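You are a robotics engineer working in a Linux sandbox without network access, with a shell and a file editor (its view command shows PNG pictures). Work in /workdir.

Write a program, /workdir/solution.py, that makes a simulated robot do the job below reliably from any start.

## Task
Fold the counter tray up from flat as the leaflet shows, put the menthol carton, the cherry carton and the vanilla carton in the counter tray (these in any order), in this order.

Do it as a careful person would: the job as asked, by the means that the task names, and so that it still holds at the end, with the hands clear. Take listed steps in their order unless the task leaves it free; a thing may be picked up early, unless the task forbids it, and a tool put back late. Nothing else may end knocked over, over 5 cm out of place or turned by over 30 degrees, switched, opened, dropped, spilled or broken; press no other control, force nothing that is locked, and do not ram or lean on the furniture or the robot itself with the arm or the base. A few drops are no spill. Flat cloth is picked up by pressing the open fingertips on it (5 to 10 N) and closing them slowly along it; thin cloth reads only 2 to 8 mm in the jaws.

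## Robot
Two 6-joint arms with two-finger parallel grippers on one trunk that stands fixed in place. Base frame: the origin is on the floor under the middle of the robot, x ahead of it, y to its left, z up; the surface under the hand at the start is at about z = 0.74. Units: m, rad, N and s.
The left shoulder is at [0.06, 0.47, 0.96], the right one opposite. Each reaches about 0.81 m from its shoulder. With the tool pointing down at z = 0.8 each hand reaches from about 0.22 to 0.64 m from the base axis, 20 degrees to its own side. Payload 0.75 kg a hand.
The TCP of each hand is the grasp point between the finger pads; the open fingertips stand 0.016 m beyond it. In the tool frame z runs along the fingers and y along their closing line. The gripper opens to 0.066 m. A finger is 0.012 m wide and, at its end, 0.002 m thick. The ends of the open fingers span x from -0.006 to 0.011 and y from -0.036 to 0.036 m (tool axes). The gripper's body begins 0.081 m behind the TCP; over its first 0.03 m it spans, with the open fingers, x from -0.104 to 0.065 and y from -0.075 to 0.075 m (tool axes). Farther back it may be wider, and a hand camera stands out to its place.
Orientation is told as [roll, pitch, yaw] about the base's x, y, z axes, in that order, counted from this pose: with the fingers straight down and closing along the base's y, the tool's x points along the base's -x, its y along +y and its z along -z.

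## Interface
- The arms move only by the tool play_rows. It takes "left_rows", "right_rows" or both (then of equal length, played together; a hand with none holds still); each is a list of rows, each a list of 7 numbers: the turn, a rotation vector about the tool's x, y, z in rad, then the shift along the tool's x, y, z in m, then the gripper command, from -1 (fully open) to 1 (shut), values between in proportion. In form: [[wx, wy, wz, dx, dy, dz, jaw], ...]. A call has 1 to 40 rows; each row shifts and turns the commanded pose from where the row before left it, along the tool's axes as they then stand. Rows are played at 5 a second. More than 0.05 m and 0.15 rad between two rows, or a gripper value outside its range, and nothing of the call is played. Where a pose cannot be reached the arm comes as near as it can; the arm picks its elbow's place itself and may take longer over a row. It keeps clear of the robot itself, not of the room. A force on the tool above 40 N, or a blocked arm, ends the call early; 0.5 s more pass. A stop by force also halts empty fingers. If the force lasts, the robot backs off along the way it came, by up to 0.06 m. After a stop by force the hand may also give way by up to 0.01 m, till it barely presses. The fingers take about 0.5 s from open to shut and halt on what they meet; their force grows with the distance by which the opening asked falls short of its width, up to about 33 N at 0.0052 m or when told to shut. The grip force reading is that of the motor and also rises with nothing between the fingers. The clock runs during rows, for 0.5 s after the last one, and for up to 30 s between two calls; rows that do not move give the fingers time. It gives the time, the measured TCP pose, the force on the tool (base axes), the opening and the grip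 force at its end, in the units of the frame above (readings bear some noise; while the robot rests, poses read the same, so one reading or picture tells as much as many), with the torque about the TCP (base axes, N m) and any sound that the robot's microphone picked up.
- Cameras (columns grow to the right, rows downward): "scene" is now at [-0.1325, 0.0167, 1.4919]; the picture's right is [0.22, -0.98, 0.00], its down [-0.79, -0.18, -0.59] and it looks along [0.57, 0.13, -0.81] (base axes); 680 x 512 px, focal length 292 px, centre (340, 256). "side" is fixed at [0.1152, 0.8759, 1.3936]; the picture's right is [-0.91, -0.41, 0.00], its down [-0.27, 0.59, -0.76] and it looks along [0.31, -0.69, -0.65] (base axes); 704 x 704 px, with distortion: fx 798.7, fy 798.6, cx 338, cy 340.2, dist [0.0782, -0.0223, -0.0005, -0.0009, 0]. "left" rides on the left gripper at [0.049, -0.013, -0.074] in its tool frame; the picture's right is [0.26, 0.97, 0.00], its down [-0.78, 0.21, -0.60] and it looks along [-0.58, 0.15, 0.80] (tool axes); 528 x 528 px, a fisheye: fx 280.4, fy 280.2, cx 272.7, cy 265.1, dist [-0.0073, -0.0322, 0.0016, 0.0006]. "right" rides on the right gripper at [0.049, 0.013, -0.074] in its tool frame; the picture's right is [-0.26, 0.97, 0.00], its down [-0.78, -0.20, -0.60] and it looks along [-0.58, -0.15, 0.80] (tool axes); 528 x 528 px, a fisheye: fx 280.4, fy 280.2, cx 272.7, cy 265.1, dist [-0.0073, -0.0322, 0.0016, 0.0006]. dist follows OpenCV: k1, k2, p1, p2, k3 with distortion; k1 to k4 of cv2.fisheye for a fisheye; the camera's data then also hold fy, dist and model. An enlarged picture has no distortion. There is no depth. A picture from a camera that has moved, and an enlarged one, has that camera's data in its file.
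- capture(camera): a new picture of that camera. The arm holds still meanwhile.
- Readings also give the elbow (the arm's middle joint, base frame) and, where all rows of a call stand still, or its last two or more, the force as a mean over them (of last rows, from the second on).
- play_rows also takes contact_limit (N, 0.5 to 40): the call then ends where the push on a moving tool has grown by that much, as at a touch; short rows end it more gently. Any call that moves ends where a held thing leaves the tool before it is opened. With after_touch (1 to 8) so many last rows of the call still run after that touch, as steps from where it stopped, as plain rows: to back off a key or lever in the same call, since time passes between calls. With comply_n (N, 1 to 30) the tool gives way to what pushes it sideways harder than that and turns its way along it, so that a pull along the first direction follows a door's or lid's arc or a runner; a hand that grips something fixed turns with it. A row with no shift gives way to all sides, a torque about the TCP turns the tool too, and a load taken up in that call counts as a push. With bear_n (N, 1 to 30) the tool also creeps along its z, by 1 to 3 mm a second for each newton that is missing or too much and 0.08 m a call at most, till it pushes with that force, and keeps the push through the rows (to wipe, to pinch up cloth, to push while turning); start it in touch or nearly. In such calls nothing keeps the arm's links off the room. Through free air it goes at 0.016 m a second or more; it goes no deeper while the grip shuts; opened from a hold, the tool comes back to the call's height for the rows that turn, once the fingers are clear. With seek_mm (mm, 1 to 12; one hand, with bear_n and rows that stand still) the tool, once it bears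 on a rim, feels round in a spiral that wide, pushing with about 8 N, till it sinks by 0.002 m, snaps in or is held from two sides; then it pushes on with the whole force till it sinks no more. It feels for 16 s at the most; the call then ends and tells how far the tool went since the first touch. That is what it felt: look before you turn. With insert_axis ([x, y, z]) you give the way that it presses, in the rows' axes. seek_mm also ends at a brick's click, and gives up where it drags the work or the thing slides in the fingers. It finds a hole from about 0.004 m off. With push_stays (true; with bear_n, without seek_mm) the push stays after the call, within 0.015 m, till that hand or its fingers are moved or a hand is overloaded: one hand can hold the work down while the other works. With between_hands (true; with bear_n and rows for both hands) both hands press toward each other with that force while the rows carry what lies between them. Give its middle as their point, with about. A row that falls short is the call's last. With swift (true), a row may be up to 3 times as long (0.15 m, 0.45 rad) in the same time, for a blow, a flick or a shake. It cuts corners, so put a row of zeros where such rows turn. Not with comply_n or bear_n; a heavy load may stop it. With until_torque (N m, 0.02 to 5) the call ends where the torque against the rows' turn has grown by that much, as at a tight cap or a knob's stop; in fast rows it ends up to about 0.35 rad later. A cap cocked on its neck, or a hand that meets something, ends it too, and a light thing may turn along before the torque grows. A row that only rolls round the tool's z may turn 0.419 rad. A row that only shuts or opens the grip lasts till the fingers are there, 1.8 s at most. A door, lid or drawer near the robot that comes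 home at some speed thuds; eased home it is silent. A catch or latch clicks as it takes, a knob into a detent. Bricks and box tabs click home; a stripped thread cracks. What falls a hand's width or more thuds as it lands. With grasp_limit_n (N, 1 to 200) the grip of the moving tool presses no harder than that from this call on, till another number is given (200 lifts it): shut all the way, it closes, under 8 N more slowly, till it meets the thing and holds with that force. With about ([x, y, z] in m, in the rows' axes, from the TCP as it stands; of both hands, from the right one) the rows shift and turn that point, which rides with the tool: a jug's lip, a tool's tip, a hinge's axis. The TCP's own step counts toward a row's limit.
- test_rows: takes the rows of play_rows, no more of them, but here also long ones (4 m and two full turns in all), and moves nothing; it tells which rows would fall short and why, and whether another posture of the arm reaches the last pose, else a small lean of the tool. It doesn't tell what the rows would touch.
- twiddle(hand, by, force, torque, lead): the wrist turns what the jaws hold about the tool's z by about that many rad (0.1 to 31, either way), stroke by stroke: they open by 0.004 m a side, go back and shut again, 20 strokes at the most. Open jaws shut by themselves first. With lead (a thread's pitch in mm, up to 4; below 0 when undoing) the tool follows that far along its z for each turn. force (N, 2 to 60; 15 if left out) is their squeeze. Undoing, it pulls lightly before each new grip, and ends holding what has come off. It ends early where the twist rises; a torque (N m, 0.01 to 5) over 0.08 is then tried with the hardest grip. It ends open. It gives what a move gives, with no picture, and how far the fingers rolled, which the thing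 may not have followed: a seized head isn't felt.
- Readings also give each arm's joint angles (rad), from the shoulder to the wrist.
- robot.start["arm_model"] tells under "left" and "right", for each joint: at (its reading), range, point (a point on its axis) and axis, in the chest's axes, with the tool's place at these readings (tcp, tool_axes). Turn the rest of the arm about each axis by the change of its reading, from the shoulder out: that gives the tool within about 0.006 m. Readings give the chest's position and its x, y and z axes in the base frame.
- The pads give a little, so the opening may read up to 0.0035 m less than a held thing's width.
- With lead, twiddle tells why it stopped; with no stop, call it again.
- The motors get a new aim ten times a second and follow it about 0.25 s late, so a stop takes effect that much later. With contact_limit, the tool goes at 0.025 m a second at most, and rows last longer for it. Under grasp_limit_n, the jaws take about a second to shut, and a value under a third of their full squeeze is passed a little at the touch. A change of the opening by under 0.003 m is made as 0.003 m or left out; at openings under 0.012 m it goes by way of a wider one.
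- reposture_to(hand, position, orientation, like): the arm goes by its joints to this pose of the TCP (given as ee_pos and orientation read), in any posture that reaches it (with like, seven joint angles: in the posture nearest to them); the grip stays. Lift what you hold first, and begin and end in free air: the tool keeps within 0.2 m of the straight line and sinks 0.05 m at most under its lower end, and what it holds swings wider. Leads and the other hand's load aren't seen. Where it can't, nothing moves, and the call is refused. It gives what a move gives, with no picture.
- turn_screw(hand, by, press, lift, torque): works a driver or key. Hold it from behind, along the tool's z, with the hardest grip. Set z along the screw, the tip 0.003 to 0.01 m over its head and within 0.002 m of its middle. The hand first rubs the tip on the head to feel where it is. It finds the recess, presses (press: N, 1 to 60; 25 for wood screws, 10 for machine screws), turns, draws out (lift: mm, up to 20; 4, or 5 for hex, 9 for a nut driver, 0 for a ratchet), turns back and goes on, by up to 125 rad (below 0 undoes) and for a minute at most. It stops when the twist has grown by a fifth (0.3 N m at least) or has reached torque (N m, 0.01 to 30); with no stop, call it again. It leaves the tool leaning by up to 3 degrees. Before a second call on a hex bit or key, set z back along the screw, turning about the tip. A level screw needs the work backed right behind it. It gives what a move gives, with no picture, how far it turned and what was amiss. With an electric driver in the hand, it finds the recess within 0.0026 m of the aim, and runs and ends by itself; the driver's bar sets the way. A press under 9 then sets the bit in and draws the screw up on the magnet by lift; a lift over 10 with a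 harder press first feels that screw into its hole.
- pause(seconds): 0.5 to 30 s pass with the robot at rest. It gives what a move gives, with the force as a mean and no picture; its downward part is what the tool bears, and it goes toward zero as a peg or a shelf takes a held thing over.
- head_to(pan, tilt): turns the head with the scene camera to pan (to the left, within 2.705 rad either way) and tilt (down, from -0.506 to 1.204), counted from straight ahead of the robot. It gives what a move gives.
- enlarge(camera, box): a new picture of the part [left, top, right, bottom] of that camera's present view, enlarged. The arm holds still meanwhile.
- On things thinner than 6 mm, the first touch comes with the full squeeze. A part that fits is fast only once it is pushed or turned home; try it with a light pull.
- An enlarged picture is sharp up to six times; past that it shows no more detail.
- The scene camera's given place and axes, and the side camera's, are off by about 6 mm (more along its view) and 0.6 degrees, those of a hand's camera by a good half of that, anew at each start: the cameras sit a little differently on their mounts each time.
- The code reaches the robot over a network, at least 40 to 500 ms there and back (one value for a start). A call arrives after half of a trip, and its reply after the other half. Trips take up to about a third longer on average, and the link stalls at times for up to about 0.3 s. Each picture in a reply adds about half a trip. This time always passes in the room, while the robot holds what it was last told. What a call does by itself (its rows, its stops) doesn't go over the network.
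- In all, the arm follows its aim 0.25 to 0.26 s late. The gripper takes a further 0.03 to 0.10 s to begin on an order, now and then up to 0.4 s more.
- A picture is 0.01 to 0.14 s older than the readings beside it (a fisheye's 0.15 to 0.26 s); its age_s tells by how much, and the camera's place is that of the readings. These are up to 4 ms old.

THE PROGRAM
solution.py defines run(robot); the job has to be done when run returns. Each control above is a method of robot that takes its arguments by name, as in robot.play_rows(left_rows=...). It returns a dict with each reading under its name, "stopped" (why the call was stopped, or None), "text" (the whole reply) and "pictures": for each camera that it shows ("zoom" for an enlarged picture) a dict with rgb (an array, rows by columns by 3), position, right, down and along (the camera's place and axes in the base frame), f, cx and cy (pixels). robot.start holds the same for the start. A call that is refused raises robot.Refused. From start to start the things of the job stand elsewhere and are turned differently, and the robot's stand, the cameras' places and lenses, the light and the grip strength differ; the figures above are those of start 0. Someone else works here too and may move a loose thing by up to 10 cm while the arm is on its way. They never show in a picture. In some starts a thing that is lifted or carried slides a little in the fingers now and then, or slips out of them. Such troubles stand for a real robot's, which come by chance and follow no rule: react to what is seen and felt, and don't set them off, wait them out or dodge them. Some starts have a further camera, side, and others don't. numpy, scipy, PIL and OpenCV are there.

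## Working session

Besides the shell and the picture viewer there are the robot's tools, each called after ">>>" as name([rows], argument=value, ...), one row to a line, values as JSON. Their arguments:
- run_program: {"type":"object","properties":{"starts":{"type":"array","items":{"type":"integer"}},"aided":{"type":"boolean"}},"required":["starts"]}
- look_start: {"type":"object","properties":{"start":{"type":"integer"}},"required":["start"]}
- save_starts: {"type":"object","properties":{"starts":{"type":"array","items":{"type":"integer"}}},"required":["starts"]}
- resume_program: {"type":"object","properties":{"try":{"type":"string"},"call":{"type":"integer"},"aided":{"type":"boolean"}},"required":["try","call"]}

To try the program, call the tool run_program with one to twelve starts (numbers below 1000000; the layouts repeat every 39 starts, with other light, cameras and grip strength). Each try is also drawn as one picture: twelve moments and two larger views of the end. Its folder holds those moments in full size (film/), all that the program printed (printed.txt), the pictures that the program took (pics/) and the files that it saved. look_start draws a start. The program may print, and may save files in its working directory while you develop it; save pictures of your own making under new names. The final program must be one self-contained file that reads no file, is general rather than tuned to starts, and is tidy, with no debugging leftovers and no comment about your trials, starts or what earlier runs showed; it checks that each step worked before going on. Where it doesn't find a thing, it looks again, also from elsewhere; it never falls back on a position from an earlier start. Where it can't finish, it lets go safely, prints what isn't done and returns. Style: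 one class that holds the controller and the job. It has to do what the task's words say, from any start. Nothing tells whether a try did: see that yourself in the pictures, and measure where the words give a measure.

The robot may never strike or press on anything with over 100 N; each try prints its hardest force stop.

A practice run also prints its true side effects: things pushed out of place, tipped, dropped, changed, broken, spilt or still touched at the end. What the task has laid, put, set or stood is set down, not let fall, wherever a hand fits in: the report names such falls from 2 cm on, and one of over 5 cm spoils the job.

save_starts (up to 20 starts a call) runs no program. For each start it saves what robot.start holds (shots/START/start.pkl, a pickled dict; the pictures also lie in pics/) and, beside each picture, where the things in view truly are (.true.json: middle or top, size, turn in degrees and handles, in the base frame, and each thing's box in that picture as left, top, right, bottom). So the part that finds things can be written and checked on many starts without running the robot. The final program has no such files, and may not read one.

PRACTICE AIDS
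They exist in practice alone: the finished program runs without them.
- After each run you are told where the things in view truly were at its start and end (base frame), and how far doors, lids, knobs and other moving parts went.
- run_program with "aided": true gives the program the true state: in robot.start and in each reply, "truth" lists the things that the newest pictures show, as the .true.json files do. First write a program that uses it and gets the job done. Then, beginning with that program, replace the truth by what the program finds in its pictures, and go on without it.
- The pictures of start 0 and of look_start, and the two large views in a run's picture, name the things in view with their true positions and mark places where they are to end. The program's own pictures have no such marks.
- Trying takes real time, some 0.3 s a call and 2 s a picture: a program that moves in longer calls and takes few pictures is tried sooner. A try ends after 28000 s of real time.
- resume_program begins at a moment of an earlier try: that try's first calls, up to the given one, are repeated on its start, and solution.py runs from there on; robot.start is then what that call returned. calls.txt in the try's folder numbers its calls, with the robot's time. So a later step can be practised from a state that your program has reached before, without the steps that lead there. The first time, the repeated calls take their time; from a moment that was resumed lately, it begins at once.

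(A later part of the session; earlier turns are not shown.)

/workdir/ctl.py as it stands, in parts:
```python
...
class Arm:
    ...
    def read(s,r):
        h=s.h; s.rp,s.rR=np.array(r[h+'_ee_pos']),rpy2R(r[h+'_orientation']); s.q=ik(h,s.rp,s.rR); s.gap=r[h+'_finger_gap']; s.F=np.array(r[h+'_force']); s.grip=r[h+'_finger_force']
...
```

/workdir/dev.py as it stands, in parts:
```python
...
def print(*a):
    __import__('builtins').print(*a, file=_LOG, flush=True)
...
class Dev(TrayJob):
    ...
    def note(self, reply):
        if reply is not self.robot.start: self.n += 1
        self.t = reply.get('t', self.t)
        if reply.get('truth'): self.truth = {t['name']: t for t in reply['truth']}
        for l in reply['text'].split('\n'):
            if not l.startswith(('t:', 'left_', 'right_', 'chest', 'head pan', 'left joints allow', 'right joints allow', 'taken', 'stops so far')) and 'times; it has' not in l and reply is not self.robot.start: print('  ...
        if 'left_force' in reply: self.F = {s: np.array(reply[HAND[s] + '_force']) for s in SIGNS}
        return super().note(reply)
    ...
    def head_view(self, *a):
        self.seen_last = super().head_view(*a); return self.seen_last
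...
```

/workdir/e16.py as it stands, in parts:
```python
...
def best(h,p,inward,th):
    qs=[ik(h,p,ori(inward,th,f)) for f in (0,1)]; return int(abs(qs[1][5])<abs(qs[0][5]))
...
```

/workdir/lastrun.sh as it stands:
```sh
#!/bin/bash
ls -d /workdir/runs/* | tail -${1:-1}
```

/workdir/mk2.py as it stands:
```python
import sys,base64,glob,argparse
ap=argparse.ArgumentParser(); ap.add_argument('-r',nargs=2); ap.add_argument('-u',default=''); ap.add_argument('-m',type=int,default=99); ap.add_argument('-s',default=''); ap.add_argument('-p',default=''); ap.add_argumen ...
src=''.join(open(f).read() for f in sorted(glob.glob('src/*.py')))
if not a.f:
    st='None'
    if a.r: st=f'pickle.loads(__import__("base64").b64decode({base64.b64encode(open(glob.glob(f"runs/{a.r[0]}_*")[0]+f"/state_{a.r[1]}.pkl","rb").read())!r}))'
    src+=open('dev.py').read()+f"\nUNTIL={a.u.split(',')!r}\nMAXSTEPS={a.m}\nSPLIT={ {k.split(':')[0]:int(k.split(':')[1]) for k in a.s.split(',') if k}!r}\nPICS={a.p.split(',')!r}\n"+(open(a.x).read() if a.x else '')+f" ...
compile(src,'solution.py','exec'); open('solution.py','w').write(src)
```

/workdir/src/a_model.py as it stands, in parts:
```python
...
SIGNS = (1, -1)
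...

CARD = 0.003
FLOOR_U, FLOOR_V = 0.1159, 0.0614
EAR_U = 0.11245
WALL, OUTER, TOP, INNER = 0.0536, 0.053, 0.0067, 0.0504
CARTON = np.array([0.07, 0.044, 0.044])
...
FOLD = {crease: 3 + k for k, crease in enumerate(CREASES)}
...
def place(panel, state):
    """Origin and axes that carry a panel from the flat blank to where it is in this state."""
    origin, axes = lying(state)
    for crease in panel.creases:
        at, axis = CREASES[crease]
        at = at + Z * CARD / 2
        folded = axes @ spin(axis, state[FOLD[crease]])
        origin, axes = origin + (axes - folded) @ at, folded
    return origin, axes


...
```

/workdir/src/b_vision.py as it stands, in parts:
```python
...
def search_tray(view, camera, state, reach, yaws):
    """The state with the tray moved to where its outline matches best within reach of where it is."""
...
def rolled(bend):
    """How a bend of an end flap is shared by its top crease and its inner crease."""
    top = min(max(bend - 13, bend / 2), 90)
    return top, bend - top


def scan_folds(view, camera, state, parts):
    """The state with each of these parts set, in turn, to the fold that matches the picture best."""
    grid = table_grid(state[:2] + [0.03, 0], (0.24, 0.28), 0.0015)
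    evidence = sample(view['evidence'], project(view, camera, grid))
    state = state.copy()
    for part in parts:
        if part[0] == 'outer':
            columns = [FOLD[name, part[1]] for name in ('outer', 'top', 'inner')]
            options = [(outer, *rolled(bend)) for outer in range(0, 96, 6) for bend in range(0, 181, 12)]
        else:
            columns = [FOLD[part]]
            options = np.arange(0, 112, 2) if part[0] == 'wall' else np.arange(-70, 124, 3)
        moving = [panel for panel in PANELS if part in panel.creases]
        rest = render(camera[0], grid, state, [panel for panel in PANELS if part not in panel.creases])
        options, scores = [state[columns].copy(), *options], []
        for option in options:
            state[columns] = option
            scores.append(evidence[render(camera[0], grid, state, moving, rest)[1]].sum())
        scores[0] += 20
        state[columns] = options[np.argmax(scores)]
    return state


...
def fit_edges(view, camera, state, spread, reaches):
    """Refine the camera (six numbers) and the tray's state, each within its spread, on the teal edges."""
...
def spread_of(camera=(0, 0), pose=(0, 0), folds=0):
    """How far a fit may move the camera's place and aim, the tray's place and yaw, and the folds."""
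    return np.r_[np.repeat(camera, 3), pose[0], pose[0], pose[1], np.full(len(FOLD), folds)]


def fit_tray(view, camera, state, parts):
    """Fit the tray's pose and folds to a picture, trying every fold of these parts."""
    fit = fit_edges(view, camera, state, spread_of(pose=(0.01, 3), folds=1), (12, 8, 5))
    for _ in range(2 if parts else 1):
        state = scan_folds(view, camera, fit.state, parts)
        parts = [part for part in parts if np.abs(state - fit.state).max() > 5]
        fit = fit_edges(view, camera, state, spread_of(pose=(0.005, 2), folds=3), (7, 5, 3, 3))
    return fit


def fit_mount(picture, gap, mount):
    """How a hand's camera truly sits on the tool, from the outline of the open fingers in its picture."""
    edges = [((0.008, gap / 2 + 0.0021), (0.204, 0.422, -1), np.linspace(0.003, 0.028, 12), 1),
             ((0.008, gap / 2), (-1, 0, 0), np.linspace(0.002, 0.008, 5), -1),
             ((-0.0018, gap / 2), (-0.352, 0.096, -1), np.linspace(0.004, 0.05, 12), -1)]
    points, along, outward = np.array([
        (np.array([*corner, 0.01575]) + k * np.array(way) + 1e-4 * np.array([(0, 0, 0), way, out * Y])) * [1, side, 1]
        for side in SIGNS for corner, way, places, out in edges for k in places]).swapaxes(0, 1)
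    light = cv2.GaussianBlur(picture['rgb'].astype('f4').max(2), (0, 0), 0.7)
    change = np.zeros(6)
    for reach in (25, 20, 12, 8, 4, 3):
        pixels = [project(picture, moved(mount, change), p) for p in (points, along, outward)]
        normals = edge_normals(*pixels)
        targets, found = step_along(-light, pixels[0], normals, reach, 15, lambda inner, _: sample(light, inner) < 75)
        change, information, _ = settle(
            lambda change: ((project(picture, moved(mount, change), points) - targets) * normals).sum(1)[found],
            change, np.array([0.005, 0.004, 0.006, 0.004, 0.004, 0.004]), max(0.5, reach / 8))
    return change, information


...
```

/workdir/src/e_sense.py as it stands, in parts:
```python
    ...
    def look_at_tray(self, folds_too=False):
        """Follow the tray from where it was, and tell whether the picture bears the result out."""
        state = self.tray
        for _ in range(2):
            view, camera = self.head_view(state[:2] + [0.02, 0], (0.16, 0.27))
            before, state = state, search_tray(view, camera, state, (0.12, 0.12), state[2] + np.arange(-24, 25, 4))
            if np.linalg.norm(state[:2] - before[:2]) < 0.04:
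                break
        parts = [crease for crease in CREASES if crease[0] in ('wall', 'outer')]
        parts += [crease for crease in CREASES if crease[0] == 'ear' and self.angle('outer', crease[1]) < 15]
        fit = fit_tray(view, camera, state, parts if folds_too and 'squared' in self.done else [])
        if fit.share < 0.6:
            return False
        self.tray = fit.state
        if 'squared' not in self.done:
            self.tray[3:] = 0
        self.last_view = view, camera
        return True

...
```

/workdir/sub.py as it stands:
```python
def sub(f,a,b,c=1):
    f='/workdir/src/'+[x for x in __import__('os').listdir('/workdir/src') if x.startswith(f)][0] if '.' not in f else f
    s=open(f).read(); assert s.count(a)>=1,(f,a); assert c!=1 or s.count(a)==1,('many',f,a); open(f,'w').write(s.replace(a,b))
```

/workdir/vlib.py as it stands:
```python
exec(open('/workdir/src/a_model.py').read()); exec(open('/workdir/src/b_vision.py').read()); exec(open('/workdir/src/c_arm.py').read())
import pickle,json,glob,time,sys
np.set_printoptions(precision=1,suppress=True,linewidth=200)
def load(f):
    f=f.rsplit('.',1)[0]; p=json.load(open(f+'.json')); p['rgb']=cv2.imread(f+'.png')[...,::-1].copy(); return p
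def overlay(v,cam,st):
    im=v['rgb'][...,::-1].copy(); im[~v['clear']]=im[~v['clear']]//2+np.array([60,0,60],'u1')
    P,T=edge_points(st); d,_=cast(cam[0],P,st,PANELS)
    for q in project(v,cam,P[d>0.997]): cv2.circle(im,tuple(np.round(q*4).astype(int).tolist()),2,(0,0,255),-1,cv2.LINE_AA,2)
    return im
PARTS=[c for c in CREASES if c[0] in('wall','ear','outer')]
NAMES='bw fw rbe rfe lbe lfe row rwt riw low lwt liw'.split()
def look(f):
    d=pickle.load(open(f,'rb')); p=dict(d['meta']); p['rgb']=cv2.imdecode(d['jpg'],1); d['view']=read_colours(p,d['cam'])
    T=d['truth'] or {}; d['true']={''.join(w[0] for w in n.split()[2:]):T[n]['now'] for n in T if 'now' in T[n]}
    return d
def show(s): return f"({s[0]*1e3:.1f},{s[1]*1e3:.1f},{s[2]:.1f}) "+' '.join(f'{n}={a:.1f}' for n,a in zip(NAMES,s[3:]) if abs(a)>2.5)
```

View /workdir/v/a.png

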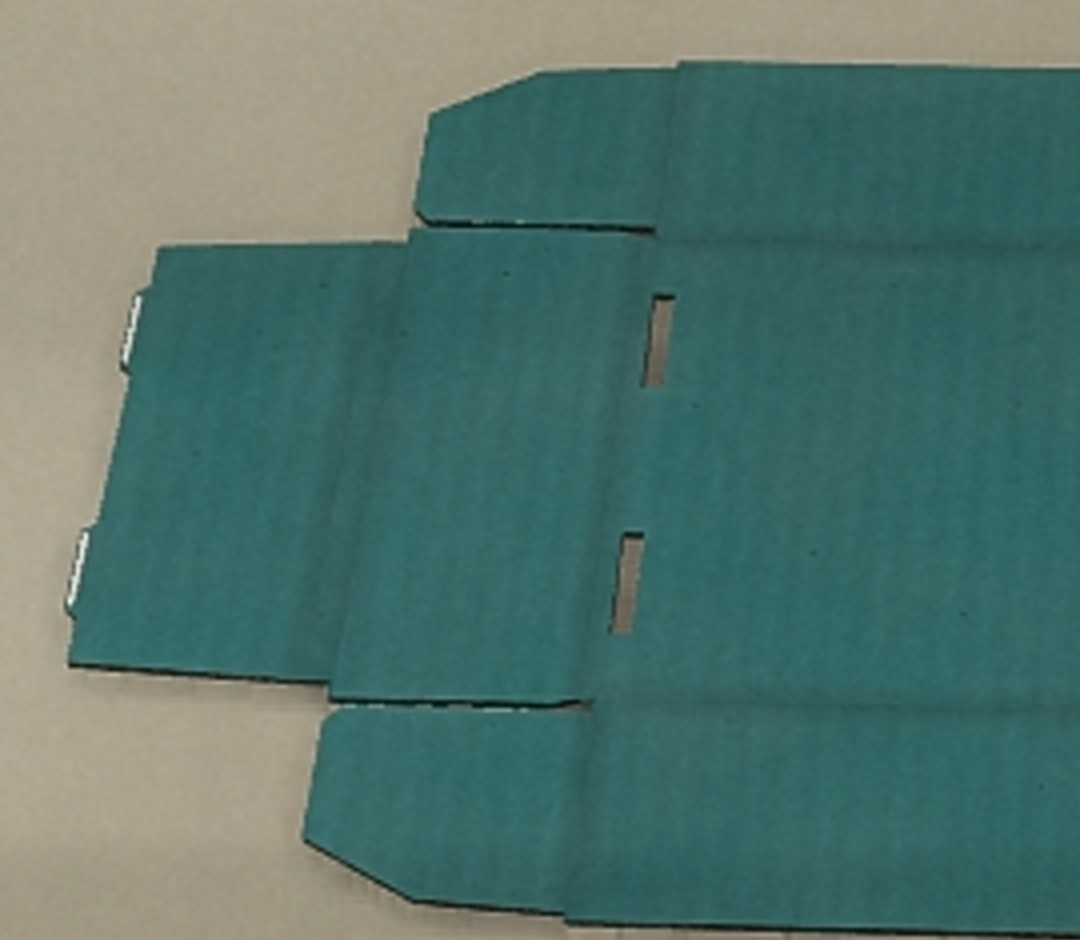

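```bash
cd /workdir; python3 - <<'E'
from sub import sub
sub('a_','CARD = 0.003\nFLOOR_U, FLOOR_V = 0.1159, 0.0614\nEAR_U = 0.11245\nWALL, OUTER, TOP, INNER = 0.0536,','CARD, PIVOT = 0.003, 0.001\nFLOOR_U, FLOOR_V = 0.1159, 0.0624\nEAR_U = 0.112\nWALL, OUTER, TOP, INNER = 0.0526,')
sub('a_','112.45','112',0); sub('a_','61.4','62.4',0); sub('a_','at = at + Z * CARD / 2','at = at + Z * PIVOT')
sub('b_','''def scan_folds(view, camera, state, parts):
    """The state with each of these parts set, in turn, to the fold that matches the picture best."""''','''def fold_options(state):
    """The folds that each part may have come to. A wall never falls far back, and an end hides its ears."""
    options = {('wall', sv): np.arange(max(state[FOLD['wall', sv]] - 20, 0), 112, 2) for sv in SIGNS}
    for su in SIGNS:
        if state[FOLD['outer', su]] < 15:
            options.update({('ear', su, sv): np.arange(-70, 124, 3) for sv in SIGNS})
        options['outer', su] = [(outer, *rolled(bend)) for outer in range(0, 96, 6) for bend in range(0, 181, 12)]
    return options


def scan_folds(view, camera, state, parts):
    """The state with each of these parts set, in turn, to that of its folds which matches the picture best."""''')
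sub('b_','''    for part in parts:
        if part[0] == 'outer':
            columns = [FOLD[name, part[1]] for name in ('outer', 'top', 'inner')]
            options = [(outer, *rolled(bend)) for outer in range(0, 96, 6) for bend in range(0, 181, 12)]
        else:
            columns = [FOLD[part]]
            options = np.arange(0, 112, 2) if part[0] == 'wall' else np.arange(-70, 124, 3)
''','''    for part, options in parts.items():
        columns = [FOLD[name, part[1]] for name in ('outer', 'top', 'inner')] if part[0] == 'outer' else [FOLD[part]]
''')
s=open('src/b_vision.py').read()
a=s.index('def fit_tray'); b=s.index('def fit_mount')
s=s[:a]+'''def fit_tray(view, camera, state, parts):
    """Fit the tray's pose and folds to a picture, supposing first that it has moved and then that it was folded."""
    fits = []
    for start in [state] + [scan_folds(view, camera, state, parts)] * bool(parts):
        start = search_tray(view, camera, start, (0.12, 0.12), start[2] + np.arange(-24, 25, 4))
        fit = fit_edges(view, camera, start, spread_of(pose=(0.01, 3), folds=1), (12, 8, 5))
        for _ in range(2):
            start, settled = scan_folds(view, camera, fit.state, parts), fit.state
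            fit = fit_edges(view, camera, start, spread_of(pose=(0.005, 2), folds=3), (7, 5, 3, 3))
            if np.abs(start - settled).max() < 5:
                break
        fits.append(fit)
    return max(fits, key=lambda fit: fit.count * fit.share)


'''+s[b:]
open('src/b_vision.py','w').write(s)
s=open('src/e_sense.py').read()
a=s.index('        state = self.tray\n        for _ in range(2):'); b=s.index('        if fit.share < 0.6:')
s=s[:a]+'''        parts, centre = fold_options(self.tray) if folds_too and 'squared' in self.done else {}, self.tray
        for _ in range(2):
            view, camera = self.head_view(centre[:2] + [0.02, 0], (0.16, 0.27))
            fit = fit_tray(view, camera, np.r_[centre[:3], self.tray[3:]], parts)
            if np.linalg.norm(fit.state[:2] - centre[:2]) < 0.04:
                break
            centre = fit.state
'''+s[b:]
open('src/e_sense.py','w').write(s)
sub('dev.py',"self.truth = {t['name']: t for t in reply['truth']}","self.truth = {**(self.truth or {}), **{t['name']: t for t in reply['truth']}}")
E
cat > vt.py <<'E'
from vlib import *
from multiprocessing import Pool
def one(f):
    d=look(f)
    if not d['folds_too'] or 'squared' not in d['done']: return None
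    t=time.process_time(); fit=fit_tray(d['view'],d['cam'],d['before'],fold_options(d['before']))
    return f"{f[5:8]}/{f.split('_')[-1][:-4]} {time.process_time()-t:.1f}s {fit.count} {fit.share:.2f} {show(fit.state)} | "+' '.join(f"{n}={d['true'][n]}" for n in NAMES if abs(d['true'].get(n,0))>2)
if __name__=='__main__':
    fs=[f for a in sys.argv[1:] for f in sorted(glob.glob(f"runs/{a.split('/')[0]}_*/look_{(a+'/*').split('/')[1]}.pkl"),key=lambda f:int(f.split('_')[-1][:-4]))]
    for o in Pool(4).imap(one,fs):
        if o: print(o)
E
nproc; OMP_NUM_THREADS=1 python3 vt.py 074
```

```text
2
074/242 2.6s 446 0.99 (389.1,4.6,88.4) bw=89.4 fw=89.4 rbe=-29.7 rfe=-21.2 lbe=-29.5 lfe=-21.3 | rbe=-29.9 rfe=-21.2 lbe=-29.9 lfe=-21.2
074/264 4.2s 451 0.99 (391.3,2.0,85.8) bw=78.9 fw=89.2 rbe=83.7 rfe=-21.3 lbe=-29.7 lfe=-21.3 | rbe=83.3 rfe=-21.2 lbe=-29.8 lfe=-21.2
074/286 3.4s 437 0.99 (389.7,1.3,87.8) bw=79.0 fw=77.5 rbe=83.5 rfe=85.5 lbe=-29.7 lfe=-21.1 | rbe=83.2 rfe=85.7 lbe=-29.7 lfe=-21.1
074/309 4.2s 431 0.99 (389.9,5.8,90.0) bw=80.5 fw=77.4 rbe=83.3 rfe=85.3 lbe=83.0 lfe=-21.2 | rbe=83.1 rfe=85.5 lbe=82.7 lfe=-21.0
074/332 3.1s 420 1.00 (388.1,6.5,88.4) bw=80.5 fw=77.5 rbe=83.3 rfe=85.3 lbe=82.8 lfe=84.9 | rbe=83.0 rfe=85.5 lbe=82.6 lfe=85.2
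```

```bash
cd /workdir; python3 mk2.py -r 074 330 -m 4 && echo ok
```

```text
ok
```

>>> resume_program(try="074_start33", call=330, aided=true)

```text
start 33: the program ran to its end; ended at 760 s after 62 calls; force stops 0; side effects: none; picture: runs/075_start33/film.png
truly, at the start (base frame, m): counter tray middle [0.383, 0.014, 0.741], turned 88.0 degrees; menthol carton middle [0.546, 0.413, 0.762], turned -117.0 degrees; counter tray inside top [0.379, 0.014, 0.743], turned 88.0 degrees; cherry carton middle [0.604, -0.29, 0.762], turned 134.0 degrees; vanilla carton middle [0.396, -0.309, 0.762], turned -142.0 degrees; counter tray right wall top middle [0.388, 0.186, 0.741], turned to 0.0 degrees (shut 90.0, open 0.0); counter tray right outer wall middle [0.387, 0.156, 0.741], turned to 0.0 degrees (shut 90.0, open 0.0); counter tray right inner wall middle [0.389, 0.216, 0.741], turned to 0.0 degrees (shut 90.0, open 0.0); counter tray right back ear middle [0.3, 0.156, 0.741], turned to 0.0 degrees (shut 90.0, open 0.0); counter tray right front ear middle [0.474, 0.151, 0.741], turned to 0.0 degrees (shut 90.0, open 0.0); counter tray back wall middle [0.295, 0.016, 0.741], turned to 0.0 degrees (shut 90.0, open 0.0); counter tray front wall middle [0.472, 0.012, 0.741], turned to 0.0 degrees (shut 90.0, open 0.0); counter tray left inner wall middle [0.378, -0.188, 0.741], turned to 0.0 degrees (shut 90.0, open 0.0); counter tray left wall top middle [0.379, -0.158, 0.741], turned to 0.0 degrees (shut 90.0, open 0.0); counter tray left outer wall middle [0.38, -0.129, 0.741], turned to 0.0 degrees (shut 90.0, open 0.0); counter tray left back ear middle [0.293, -0.123, 0.741], turned to 0.0 degrees (shut 90.0, open 0.0)
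truly, at the end (base frame, m): counter tray middle [0.387, 0.005, 0.741], turned 87.0 degrees; menthol carton middle [0.546, 0.413, 0.762], turned -117.0 degrees; counter tray inside top [0.383, 0.005, 0.743], turned 87.0 degrees; cherry carton middle [0.604, -0.29, 0.762], turned 134.0 degrees; vanilla carton middle [0.405, -0.331, 0.762], turned 180.0 degrees; counter tray left inner wall middle [0.377, -0.196, 0.742], turned to -0.0 degrees (shut 90.0, open 0.0); counter tray left wall top middle [0.379, -0.167, 0.742], turned to -0.1 degrees (shut 90.0, open 0.0); counter tray right wall top middle [0.392, 0.118, 0.795], turned to 90.3 degrees (shut 90.0, open 0.0); counter tray left outer wall middle [0.38, -0.137, 0.742], turned to 0.3 degrees (shut 90.0, open 0.0); counter tray right outer wall middle [0.392, 0.121, 0.768], turned to 89.4 degrees (shut 90.0, open 0.0); counter tray right back ear middle [0.357, 0.119, 0.768], turned to 89.5 degrees (shut 90.0, open 0.0); counter tray right inner wall middle [0.392, 0.114, 0.768], turned to 89.0 degrees (shut 90.0, open 0.0); counter tray left back ear middle [0.346, -0.109, 0.768], turned to 82.5 degrees (shut 90.0, open 0.0); counter tray right front ear middle [0.427, 0.116, 0.768], turned to 89.5 degrees (shut 90.0, open 0.0); counter tray left front ear middle [0.417, -0.111, 0.768], turned to 85.0 degrees (shut 90.0, open 0.0)
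truly, parts that move: counter tray right wall top turns from 90 (shut) to 0 (open) degrees: 0 at the start, -0.5 to 99.2 on the way, 90.3 at the end; counter tray right outer wall turns from 90 (shut) to 0 (open) degrees: 0 at the start, -2.7 to 90.4 on the way, 89.4 at the end; counter tray right inner wall turns from 90 (shut) to 0 (open) degrees: 0 at the start, -0.2 to 110.6 on the way, 89 at the end; counter tray right back ear turns from 90 (shut) to 0 (open) degrees: 0 at the start, -29.9 to 161 on the way, 89.5 at the end; counter tray right front ear turns from 90 (shut) to 0 (open) degrees: 0 at the start, -21.2 to 166.2 on the way, 89.5 at the end; counter tray back wall turns from 90 (shut) to 0 (open) degrees: 0 at the start, 0 to 90.5 on the way, 88 at the end; counter tray front wall turns from 90 (shut) to 0 (open) degrees: 0 at the start, 0 to 88.1 on the way, 87.9 at the end; counter tray left inner wall turns from 90 (shut) to 0 (open) degrees: 0 at the start, 0 to 0 on the way, -0 at the end
```

```bash
cd /workdir; cat > lg.sh <<'E'
#!/bin/bash
cat $(./lastrun.sh ${1:-1} | head -1)/log.txt | grep -v 'press<\|^  look.*True\|travel<' | sed -E 's/ [lr][bf]e=8[0-9](\.[0-9])?//g' | cut -c1-200
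E
chmod +x lg.sh; ./lg.sh
```

```text
MARK 330
 LOOK 332 True (388.0,6.5,88.4) bw=80.6 fw=77.4 | true (382,6,88,t0)
STEP 332 t=631 real=4 ('raise_end', 1)
  335 go<grip_wall r@[-30,65,22] e[ 0.2 -0.3  0.2] F[-5,-7,2] g46 
  336 grip_wall<raise_end r@[-30,65,20] e[ 1.1  0.5 -0.8] F[-6,-8,3] g2 (384,6,88,t0) bw=81 fw=76
  338 raise_end r@[-30,54,52] e[ 0.1 -0.8 -0.4] F[-8,-9,2] g2 (388,6,88,t15) bw=86 fw=76
  340 go<raise_end l@[240,15,6] e[-0.2 -0.2 -0.4] F[-4,2,5] g40 
  341 go<raise_end l@[219,15,6] e[ 1.1  1.4 -0.1] F[-4,4,4] g40 
  342 raise_end l@[215,15,14] e[-0.  -0.1  0.6] F[-1,0,-6] g40 r@[-30,64,20] e[-0.2 -1.3 -1.1] F[2,1,12] g2 (385,3,87,t0) bw=87 fw=76 riw=4 row=9 rwt=5
  343 raise_end l@[197,7,46] e[-0.6 -3.5  0.9] F[1,0,2] g40 (385,3,87,t0) bw=86 fw=76 row=38
  344 go<raise_end l@[246,8,95] e[ 1.4 -0.3 -0. ] F[6,-3,-4] g40 
  345 release_wall<raise_end r@[-30,63,20] e[ 1.  -1.2 -0.3] F[1,0,-4] g45 (384,4,87,t0) bw=89 fw=76 row=37
  346 lift<release_wall r@[-30,63,102] e[ 3.1 -1.6 -1. ] F[0,-2,-5] g45 (384,4,87,t0) bw=89 fw=76 row=37
MARK 349
 LOOK 351 True (390.7,5.0,87.9) bw=88.1 fw=77.4 row=35.3 | true (384,4,87,t0) bw=89 fw=76 row=37
STEP 351 t=670 real=26 ('set_wall', -1)
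  354 go<grip_wall r@[-30,-66,22] e[1.  0.6 0.4] F[4,2,3] g45 
  355 grip_wall<set_wall r@[-30,-66,20] e[ 0.5  1.  -3. ] F[-8,-7,2] g2 (388,4,87,t0) bw=89 fw=77 row=37
  356 release_wall<set_wall r@[-30,-63,20] e[ 2.1  1.  -1.4] F[8,7,-4] g45 (388,3,87,t0) bw=89 fw=88 row=37
  357 lift<release_wall r@[-30,-63,102] e[ 0.9 -0.1 -0.9] F[-2,-1,-6] g45 (388,3,87,t0) bw=89 fw=88 row=37
MARK 360
 LOOK 362 True (394.4,3.8,87.4) bw=88.1 fw=88.8 row=35.1 lwt=2.7 | true (388,3,87,t0) bw=89 fw=88 row=37
STEP 362 t=693 real=37 ('roll_end', 1)
  371 go<roll_end l@[208,0,50] e[-1.6  1.  -0.4] F[-5,3,3] g60 
  372 roll_end l@[92,0,13] e[ 0.1 -1.7  3.2] F[5,-9,-1] g60 (388,2,87,t0) bw=88 fw=87 rbe=90 rfe=90 riw=58 row=90 rwt=99
  373 roll_end l@[110,0,23] e[-0.3 -0.2 -3.5] F[7,-29,-15] g64 r@[-14,-2,7] e[-0.6 -0.9 -0.4] F[3,19,23] g0 (387,3,87,t0) bw=88 fw=87 rbe=90 rfe=90 riw=111 row=90 rwt=69
  374 roll_end l@[99,0,20] e[-0.8  0.5 -0.8] F[-6,6,2] g60 r@[-14,-2,7] e[-1.1 -2.2 -0.3] F[0,-1,9] g0 (387,4,87,t0) bw=88 fw=87 rbe=90 rfe=90 riw=103 row=90 rwt=76
  375 lift<roll_end l@[99,0,102] e[-1.  -0.5 -1.4] F[0,0,-5] g60 r@[-14,-2,89] e[ 0.2 -0.3 -0.7] F[0,-2,-5] g0 (387,4,87,t0) bw=88 fw=87 rbe=90 rfe=90 riw=103 row=90 rwt=76
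MARK 378
 LOOK 380 True (393.5,5.1,87.8) bw=86.8 fw=88.1 row=89.5 rwt=90.8 riw=78.2 lwt=3.7 | true (387,4,87,t0) bw=88 fw=87 rbe=90 rfe=90 riw=103 row=90 rwt=76
STEP 380 t=736 real=59 ('seat_end', 1)
   >> heard: click, click
  387 lift<seat_end l@[109,1,111] e[-0.1 -0.7 -0.6] F[0,0,-4] g20 (387,5,87,t0) bw=88 fw=88 rbe=90 rfe=90 riw=89 row=89 rwt=90
MARK 390
 LOOK 392 True (393.3,5.9,87.9) bw=87.3 fw=88.9 row=89.3 rwt=91.2 riw=78.4 lwt=3.7 | true (387,5,87,t0) bw=88 fw=88 rbe=90 rfe=90 riw=89 row=89 rwt=90
STEP 392 t=759 real=70 ('raise_end', -1)
```

```bash
cd /workdir; python3 mk2.py -r 075 390 -m 8 && echo ok
```

```text
ok
```

>>> resume_program(try="075_start33", call=390, aided=true)

```text
start 33: the program ran to its end; ended at 1023 s after 140 calls; force stops 0; side effects: none; picture: runs/076_start33/film.png
truly, at the start (base frame, m): counter tray middle [0.383, 0.014, 0.741], turned 88.0 degrees; menthol carton middle [0.546, 0.413, 0.762], turned -117.0 degrees; counter tray inside top [0.379, 0.014, 0.743], turned 88.0 degrees; cherry carton middle [0.604, -0.29, 0.762], turned 134.0 degrees; vanilla carton middle [0.396, -0.309, 0.762], turned -142.0 degrees; counter tray right wall top middle [0.388, 0.186, 0.741], turned to 0.0 degrees (shut 90.0, open 0.0); counter tray right outer wall middle [0.387, 0.156, 0.741], turned to 0.0 degrees (shut 90.0, open 0.0); counter tray right inner wall middle [0.389, 0.216, 0.741], turned to 0.0 degrees (shut 90.0, open 0.0); counter tray right back ear middle [0.3, 0.156, 0.741], turned to 0.0 degrees (shut 90.0, open 0.0); counter tray right front ear middle [0.474, 0.151, 0.741], turned to 0.0 degrees (shut 90.0, open 0.0); counter tray back wall middle [0.295, 0.016, 0.741], turned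 to 0.0 degrees (shut 90.0, open 0.0); counter tray front wall middle [0.472, 0.012, 0.741], turned to 0.0 degrees (shut 90.0, open 0.0); counter tray left inner wall middle [0.378, -0.188, 0.741], turned to 0.0 degrees (shut 90.0, open 0.0); counter tray left wall top middle [0.379, -0.158, 0.741], turned to 0.0 degrees (shut 90.0, open 0.0); counter tray left outer wall middle [0.38, -0.129, 0.741], turned to 0.0 degrees (shut 90.0, open 0.0); counter tray left back ear middle [0.293, -0.123, 0.741], turned to 0.0 degrees (shut 90.0, open 0.0)
truly, at the end (base frame, m): counter tray middle [0.386, 0.009, 0.741], turned 87.0 degrees; menthol carton middle [0.392, 0.074, 0.765], turned -3.0 degrees; counter tray inside top [0.382, 0.009, 0.743], turned 87.0 degrees; cherry carton middle [0.604, -0.29, 0.762], turned 134.0 degrees; vanilla carton middle [0.405, -0.331, 0.762], turned 180.0 degrees; counter tray right wall top middle [0.392, 0.122, 0.795], turned to 90.2 degrees (shut 90.0, open 0.0); counter tray right outer wall middle [0.392, 0.125, 0.768], turned to 89.5 degrees (shut 90.0, open 0.0); counter tray right back ear middle [0.357, 0.123, 0.767], turned to 89.5 degrees (shut 90.0, open 0.0); counter tray left wall top middle [0.381, -0.104, 0.794], turned to 91.3 degrees (shut 90.0, open 0.0); counter tray right inner wall middle [0.392, 0.118, 0.768], turned to 89.0 degrees (shut 90.0, open 0.0); counter tray right front ear middle [0.426, 0.12, 0.767], turned to 89.5 degrees (shut 90.0, open 0.0); counter tray left outer wall middle [0.38, -0.107, 0.768], turned to 89.5 degrees (shut 90.0, open 0.0); counter tray left back ear middle [0.346, -0.102, 0.767], turned to 89.5 degrees (shut 90.0, open 0.0); counter tray left front ear middle [0.415, -0.105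, 0.767], turned to 89.5 degrees (shut 90.0, open 0.0); counter tray left inner wall middle [0.381, -0.1, 0.768], turned to 87.9 degrees (shut 90.0, open 0.0)
truly, parts that move: counter tray right wall top turns from 90 (shut) to 0 (open) degrees: 0 at the start, -0.5 to 99.2 on the way, 90.2 at the end; counter tray right outer wall turns from 90 (shut) to 0 (open) degrees: 0 at the start, -2.7 to 90.4 on the way, 89.5 at the end; counter tray right inner wall turns from 90 (shut) to 0 (open) degrees: 0 at the start, -0.2 to 110.6 on the way, 89 at the end; counter tray right back ear turns from 90 (shut) to 0 (open) degrees: 0 at the start, 0 to 89.9 on the way, 89.5 at the end; counter tray right front ear turns from 90 (shut) to 0 (open) degrees: 0 at the start, 0 to 89.9 on the way, 89.5 at the end; counter tray back wall turns from 90 (shut) to 0 (open) degrees: 0 at the start, 0 to 89.4 on the way, 89.4 at the end; counter tray front wall turns from 90 (shut) to 0 (open) degrees: 0 at the start, 0 to 89.4 on the way, 89.4 at the end; counter tray left inner wall turns from 90 (shut) to 0 (open) degrees: 0 at the start, 0 to 110.2 on the way, 87.9 at the end
```

```bash
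cd /workdir; ./lg.sh | sed -E 's/ r(be|fe|iw|ow|wt)=[0-9.]+//g'
```

```text
MARK 390
 LOOK 392 True (393.3,5.9,87.9) bw=87.2 fw=88.9 lwt=3.7 | true (387,5,87,t0) bw=88 fw=88
STEP 392 t=759 real=4 ('raise_end', -1)
  395 go<grip_wall l@[30,64,22] e[-1.   1.4 -1.2] F[-5,5,3] g45 
  396 grip_wall<raise_end l@[30,64,20] e[ 1.6 -0.1 -1. ] F[-2,2,3] g2 (389,5,87,t1) bw=88 fw=88
  398 raise_end l@[30,54,52] e[-0.5  1.4 -1.6] F[-6,6,2] g2 (393,5,87,t14) bw=88 fw=88
  400 go<raise_end r@[-240,15,6] e[-2.2 -0.5 -0.6] F[-6,-3,5] g40 
  401 go<raise_end r@[-219,15,6] e[-1.  -1.4 -0.9] F[-6,-4,5] g40 
  402 raise_end r@[-215,15,14] e[ 0.1 -0.1  0.1] F[-1,-1,-7] g40 l@[30,64,20] e[ 0.2  1.9 -1. ] F[-2,4,13] g2 (391,8,88,t1) bw=89 fw=88 liw=4 low=8 lwt=4
  403 raise_end r@[-197,7,46] e[-1.3  2.8  0.3] F[2,1,3] g40 (391,8,88,t2) bw=89 fw=88 low=38
  404 go<raise_end r@[-246,7,95] e[ 0.3  1.4 -0.1] F[8,4,-4] g40 
  405 release_wall<raise_end l@[30,63,20] e[-0.1  1.3  0.5] F[-3,2,-4] g45 (390,7,88,t0) bw=89 fw=88 low=36
  406 lift<release_wall l@[30,63,102] e[ 1.2  0.4 -1. ] F[0,0,-6] g45 (390,7,88,t0) bw=89 fw=88 low=36
MARK 409
 LOOK 411 True (396.7,7.4,88.1) bw=88.2 fw=89.0 low=34.9 liw=3.2 | true (390,7,88,t0) bw=89 fw=88 low=36
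STEP 411 t=797 real=25 ('roll_end', -1)
  421 go<roll_end r@[-208,0,50] e[-1.3 -1.3 -1. ] F[-5,-3,3] g60 
  422 roll_end r@[-92,0,13] e[0.6 2.6 1.7] F[8,11,-2] g60 (390,7,88,t0) bw=89 fw=88 lbe=90 lfe=90 liw=57 low=90 lwt=100
  423 roll_end r@[-110,0,23] e[ 2.1  1.3 -3.2] F[9,27,-15] g64 l@[13,0,6] e[-0.7  1.9 -0.7] F[0,-16,22] g0 (390,7,88,t0) bw=89 fw=88 lbe=90 lfe=90 liw=110 low=90 lwt=70 rwt
  424 roll_end r@[-98,-2,20] e[-1.1  1.2 -1.4] F[-7,-8,1] g60 l@[13,0,6] e[-0.5  3.1 -0.4] F[4,-3,11] g0 (390,7,88,t0) bw=89 fw=88 lbe=90 lfe=90 liw=103 low=90 lwt=76
  425 lift<roll_end l@[13,0,88] e[-0.4 -0.7 -0.1] F[0,0,-5] g0 r@[-98,-2,102] e[-0.5  2.3 -1. ] F[-2,-1,-6] g60 (390,7,88,t0) bw=89 fw=88 lbe=90 lfe=90 liw=103 low=90 lwt=76
MARK 428
 LOOK 430 True (396.2,7.4,88.1) bw=88.3 fw=89.1 low=90.4 lwt=91.0 liw=78.2 | true (390,7,88,t0) bw=89 fw=88 lbe=90 lfe=90 liw=103 low=90 lwt=76
STEP 430 t=841 real=48 ('seat_end', -1)
   >> heard: click, click
  438 lift<seat_end r@[-110,0,111] e[-0.1 -1.  -0.4] F[-1,-1,-6] g20 (389,5,87,t0) bw=89 fw=89 lbe=90 lfe=90 liw=88 low=90 lwt=91
MARK 441
 LOOK 443 True (395.7,6.3,88.0) bw=88.5 fw=90.3 low=89.9 lwt=92.4 liw=78.4 | true (389,5,87,t0) bw=89 fw=89 lbe=90 lfe=90 liw=88 low=90 lwt=91 
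  cartons m(550,415,65) c(616,-286,134) v(414,-327,0) unseen [] stand [ 67.  -19.2  65.4  21.6] bench [390.   0.  90.]
STEP 443 t=866 real=60 ('put_in', 'menthol')
  447 go<move_carton l@[418,-136,65] e[-0.1  0.4  1.1] F[2,0,3] g66 
  448 go<move_carton l@[418,-136,25] e[-0.4 -0.5 -0.6] F[1,1,2] g66 
  449 move_carton<put_in l@[418,-136,25] e[-1.  -1.4 -1.9] F[-7,1,4] g43 (389,5,87,t0) bw=89 fw=89 lbe=90 lfe=90 liw=88 low=90 lwt=91
  450 move_carton<put_in l@[64,0,100] e[ 1.   1.4 -1.1] F[-7,9,-1] g43 
  452 go<move_carton l@[64,0,95] e[-0.3  0.1 -0.4] F[0,0,2] g43 
  453 go<move_carton l@[64,0,38] e[-0.7 -1.1  0.4] F[1,0,3] g43 
  454 go<move_carton l@[64,0,24] e[-1.2 -0.7  2. ] F[2,-1,7] g43 (389,5,87,t0) bw=89 fw=89 lbe=90 lfe=90 liw=88 low=90 lwt=91
  455 let_go<move_carton l@[64,0,24] e[-0.9 -0.4  2. ] F[-2,2,0] g51 (389,5,87,t0) bw=89 fw=89 lbe=90 lfe=90 liw=88 low=90 lwt=91
  456 lift<let_go l@[64,0,96] e[-0.4 -1.   1.1] F[0,0,-4] g51 (389,5,87,t0) bw=89 fw=89 lbe=90 lfe=90 liw=88 low=90 lwt=91
MARK 459
 LOOK 461 True (395.7,6.2,88.0) bw=88.6 fw=90.3 low=90.0 lwt=94.7 liw=78.7 | true (389,5,87,t0) bw=89 fw=89 lbe=90 lfe=90 liw=88 low=90 lwt=91 
  cartons m(406,73,175) c(616,-286,134) v(415,-328,1) unseen [] stand [ 67.  -19.6  65.4  21.6] bench [390.   0.  90.]
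STEP 461 t=897 real=75 ('put_aside', 'menthol')
  465 go<move_carton l@[64,-2,65] e[-0.  -0.2  0.5] F[1,-2,2] g66 
  466 go<move_carton l@[64,-2,25] e[-0.9 -0.5  0.9] F[1,-3,4] g66 
  467 move_carton<put_aside l@[64,-2,25] e[-0.3  0.5 -1.4] F[-1,2,4] g43 (389,7,87,t0) bw=89 fw=89 lbe=90 lfe=90 liw=88 low=90 lwt=91
  468 move_carton<put_aside l@[324,-3,43] e[ 0.1  0.1 -0.2] F[1,-2,2] g43 
  469 go<move_carton l@[324,-3,36] e[ 0.   0.4 -1. ] F[1,1,2] g43 
  470 go<move_carton l@[324,-3,22] e[-0.2  0.3 -0.5] F[0,0,2] g43 (387,9,86,t0) bw=89 fw=89 lbe=90 lfe=90 liw=88 low=90 lwt=91
  471 let_go<move_carton l@[324,-3,22] e[-0.1  0.4 -1.2] F[2,0,3] g51 (387,9,86,t0) bw=89 fw=89 lbe=90 lfe=90 liw=88 low=90 lwt=91
  472 lift<let_go l@[324,-3,94] e[-0.3  0.2 -0.4] F[1,1,-6] g51 (387,9,86,t0) bw=89 fw=89 lbe=90 lfe=90 liw=88 low=90 lwt=91
MARK 475
 LOOK 477 True (393.2,9.7,86.8) bw=88.6 fw=90.4 low=90.0 lwt=96.0 liw=78.7 | true (387,9,86,t0) bw=89 fw=89 lbe=90 lfe=90 liw=88 low=90 lwt=91 
  cartons m(408,330,180) c(616,-286,134) v(415,-328,1) unseen [] stand [ 67.4 -19.6  65.4  21.6] bench [390.   0.  90.]
STEP 477 t=924 real=88 ('put_in', 'menthol')
  481 go<move_carton l@[322,2,65] e[-0.5  0.   1.3] F[2,-1,4] g66 
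  482 go<move_carton l@[322,2,25] e[ 0.5 -0.4 -0.1] F[2,0,3] g66 
  483 move_carton<put_in l@[322,2,25] e[-0.4 -0.5 -1.4] F[3,0,6] g43 (387,9,86,t0) bw=89 fw=89 lbe=90 lfe=90 liw=88 low=90 lwt=91
  484 move_carton<put_in l@[64,0,100] e[-1.5  0.3 -0.8] F[-7,8,-1] g43 
  486 go<move_carton l@[64,0,95] e[-0.1 -0.6  0.6] F[0,-1,2] g43 
  487 go<move_carton l@[64,0,39] e[ 0.4 -0.7 -0.1] F[1,-2,2] g43 
  488 go<move_carton l@[64,0,25] e[ 0.5 -0.7  2.3] F[0,-1,7] g43 (387,9,86,t0) bw=89 fw=89 lbe=90 lfe=90 liw=88 low=90 lwt=91
  489 let_go<move_carton l@[64,0,25] e[ 0.8 -0.5  2.4] F[-1,3,0] g51 (387,9,86,t0) bw=89 fw=89 lbe=90 lfe=90 liw=88 low=90 lwt=91
  490 lift<let_go l@[64,0,97] e[ 0.2 -0.6  0.6] F[0,0,-5] g51 (387,9,86,t0) bw=89 fw=89 lbe=90 lfe=90 liw=88 low=90 lwt=91
MARK 493
 LOOK 495 True (393.5,9.3,86.8) bw=88.6 fw=90.4 low=90.1 lwt=97.1 liw=78.7 | true (387,9,86,t0) bw=89 fw=89 lbe=90 lfe=90 liw=88 low=90 lwt=91 
  cartons m(406,76,175) c(617,-286,133) v(415,-328,1) unseen [] stand [ 67.4 -19.6  65.4  21.6] bench [390.   0.  90.]
STEP 495 t=954 real=103 ('put_aside', 'menthol')
  499 go<move_carton l@[63,4,65] e[ 0.7 -0.6  0.3] F[0,-2,3] g66 
  500 go<move_carton l@[63,4,25] e[-0.  -1.3  0. ] F[-2,3,3] g66 
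  501 move_carton<put_aside l@[63,4,25] e[-0.5  0.3 -2.5] F[-2,2,4] g43 (387,8,87,t0) bw=89 fw=89 lbe=90 lfe=90 liw=88 low=90 lwt=91
  503 move_carton<put_aside l@[321,1,43] e[ 2.  -1.6  4.3] F[6,-3,-2] g43 
  504 go<move_carton l@[321,1,35] e[-0.4 -0.8  0.4] F[2,0,3] g43 
  505 go<move_carton l@[321,1,21] e[-1.  -0.7 -0.4] F[1,-1,3] g43 (386,9,87,t0) bw=89 fw=89 lbe=90 lfe=90 liw=88 low=90 lwt=91
  506 let_go<move_carton l@[321,1,21] e[-0.9 -0.6 -0.8] F[1,-1,4] g51 (386,9,87,t0) bw=89 fw=89 lbe=90 lfe=90 liw=88 low=90 lwt=91
  507 lift<let_go l@[321,1,93] e[-0.1 -1.5 -0. ] F[-1,0,-5] g51 (386,9,87,t0) bw=89 fw=89 lbe=90 lfe=90 liw=88 low=90 lwt=91
MARK 510
 LOOK 512 True (392.1,10.5,87.8) bw=88.6 fw=90.5 low=89.7 lwt=97.4 liw=78.0 | true (386,9,87,t0) bw=89 fw=89 lbe=90 lfe=90 liw=88 low=90 lwt=91
  cartons m(406,329,180) c(616,-286,134) v(414,-327,0) unseen [] stand [ 67.  -19.2  65.4  21.6] bench [390.   0.  90.]
STEP 512 t=992 real=121 ('put_in', 'menthol')
  516 go<move_carton l@[320,-1,65] e[ 0.1  1.1 -0.1] F[1,-2,3] g66 
  517 go<move_carton l@[320,-1,25] e[-0.3  0.3 -0.4] F[1,0,3] g66 
  518 move_carton<put_in l@[320,-1,25] e[-1.4 -0.6 -1.8] F[-1,0,4] g43 (386,9,87,t0) bw=89 fw=89 lbe=90 lfe=90 liw=88 low=90 lwt=91
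  519 move_carton<put_in l@[64,0,100] e[ 0.4  2.  -1.3] F[-6,8,0] g43 
  521 go<move_carton l@[64,0,95] e[ 0.3 -0.6 -0.1] F[-6,8,0] g43 
  522 go<move_carton l@[64,0,38] e[-0.3  0.1 -0.4] F[1,0,2] g43 
  523 go<move_carton l@[64,0,24] e[ 0.5 -0.7  2.4] F[-1,1,9] g43 (386,9,87,t0) bw=89 fw=89 lbe=90 lfe=90 liw=88 low=90 lwt=91
  524 let_go<move_carton l@[64,0,24] e[ 0.7 -0.5  2.5] F[-1,2,0] g51 (386,9,87,t0) bw=89 fw=89 lbe=90 lfe=90 liw=88 low=90 lwt=91
  525 lift<let_go l@[64,0,96] e[ 0.8 -0.6  0.9] F[0,0,-4] g51 (386,9,87,t0) bw=89 fw=89 lbe=90 lfe=90 liw=88 low=90 lwt=91
MARK 528
 LOOK 530 True (392.5,10.2,87.7) bw=88.7 fw=90.4 low=89.7 lwt=97.9 liw=77.3 | true (386,9,87,t0) bw=89 fw=89 lbe=90 lfe=90 liw=88 low=90 lwt=91
  cartons m(406,77,174) c(616,-286,134) v(415,-328,1) unseen [] stand [ 67.4 -19.6  65.4  21.6] bench [390.   0.  90.]
STEP 530 t=1022 real=135 ('put_aside', 'menthol')
```

```bash
cd /workdir; ./lastrun.sh; grep -A2 '^ LOOK' runs/076_start33/log.txt | grep 'LOOK\|STEP' | sed -E 's/ [lr][bf]e=[0-9.]+//g' | cut -c1-140
```

```text
/workdir/runs/076_start33
 LOOK 392 True (393.3,5.9,87.9) bw=87.2 fw=88.9 row=89.3 rwt=91.1 riw=78.3 lwt=3.7 | true (387,5,87,t0) bw=88 fw=88 riw=89 row=89 rwt=90
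STEP 392 t=759 real=4 ('raise_end', -1)
 LOOK 411 True (396.7,7.4,88.1) bw=88.2 fw=89.0 row=89.2 rwt=91.0 riw=78.3 low=34.9 liw=3.2 | true (390,7,88,t0) bw=89 fw=88 low=36 riw=89 r
STEP 411 t=797 real=25 ('roll_end', -1)
 LOOK 430 True (396.2,7.4,88.1) bw=88.3 fw=89.1 row=88.9 rwt=91.1 riw=78.3 low=90.4 lwt=91.0 liw=78.2 | true (390,7,88,t0) bw=89 fw=88 liw=1
STEP 430 t=841 real=48 ('seat_end', -1)
 LOOK 443 True (395.7,6.3,88.0) bw=88.5 fw=90.3 row=89.3 rwt=91.1 riw=78.3 low=89.9 lwt=92.4 liw=78.4 | true (389,5,87,t0) bw=89 fw=89 liw=8
STEP 443 t=866 real=60 ('put_in', 'menthol')
 LOOK 461 True (395.7,6.2,88.0) bw=88.6 fw=90.3 row=89.2 rwt=91.2 riw=42.2 low=90.0 lwt=94.7 liw=78.7 | true (389,5,87,t0) bw=89 fw=89 liw=8
STEP 461 t=897 real=75 ('put_aside', 'menthol')
 LOOK 477 True (393.2,9.7,86.8) bw=88.6 fw=90.4 row=89.3 rwt=90.9 riw=78.2 low=90.0 lwt=96.0 liw=78.7 | true (387,9,86,t0) bw=89 fw=89 liw=8
STEP 477 t=924 real=88 ('put_in', 'menthol')
 LOOK 495 True (393.5,9.3,86.8) bw=88.6 fw=90.4 row=89.1 rwt=91.3 riw=42.2 low=90.1 lwt=97.1 liw=78.7 | true (387,9,86,t0) bw=89 fw=89 liw=8
STEP 495 t=954 real=103 ('put_aside', 'menthol')
 LOOK 512 True (392.1,10.5,87.8) bw=88.6 fw=90.5 row=89.5 rwt=91.2 riw=78.4 low=89.7 lwt=97.4 liw=78.0 | true (386,9,87,t0) bw=89 fw=89 liw=
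STEP 512 t=992 real=121 ('put_in', 'menthol')
 LOOK 530 True (392.5,10.2,87.7) bw=88.7 fw=90.4 row=89.6 rwt=91.2 riw=42.2 low=89.7 lwt=97.9 liw=77.3 | true (386,9,87,t0) bw=89 fw=89 liw=
STEP 530 t=1022 real=135 ('put_aside', 'menthol')
```

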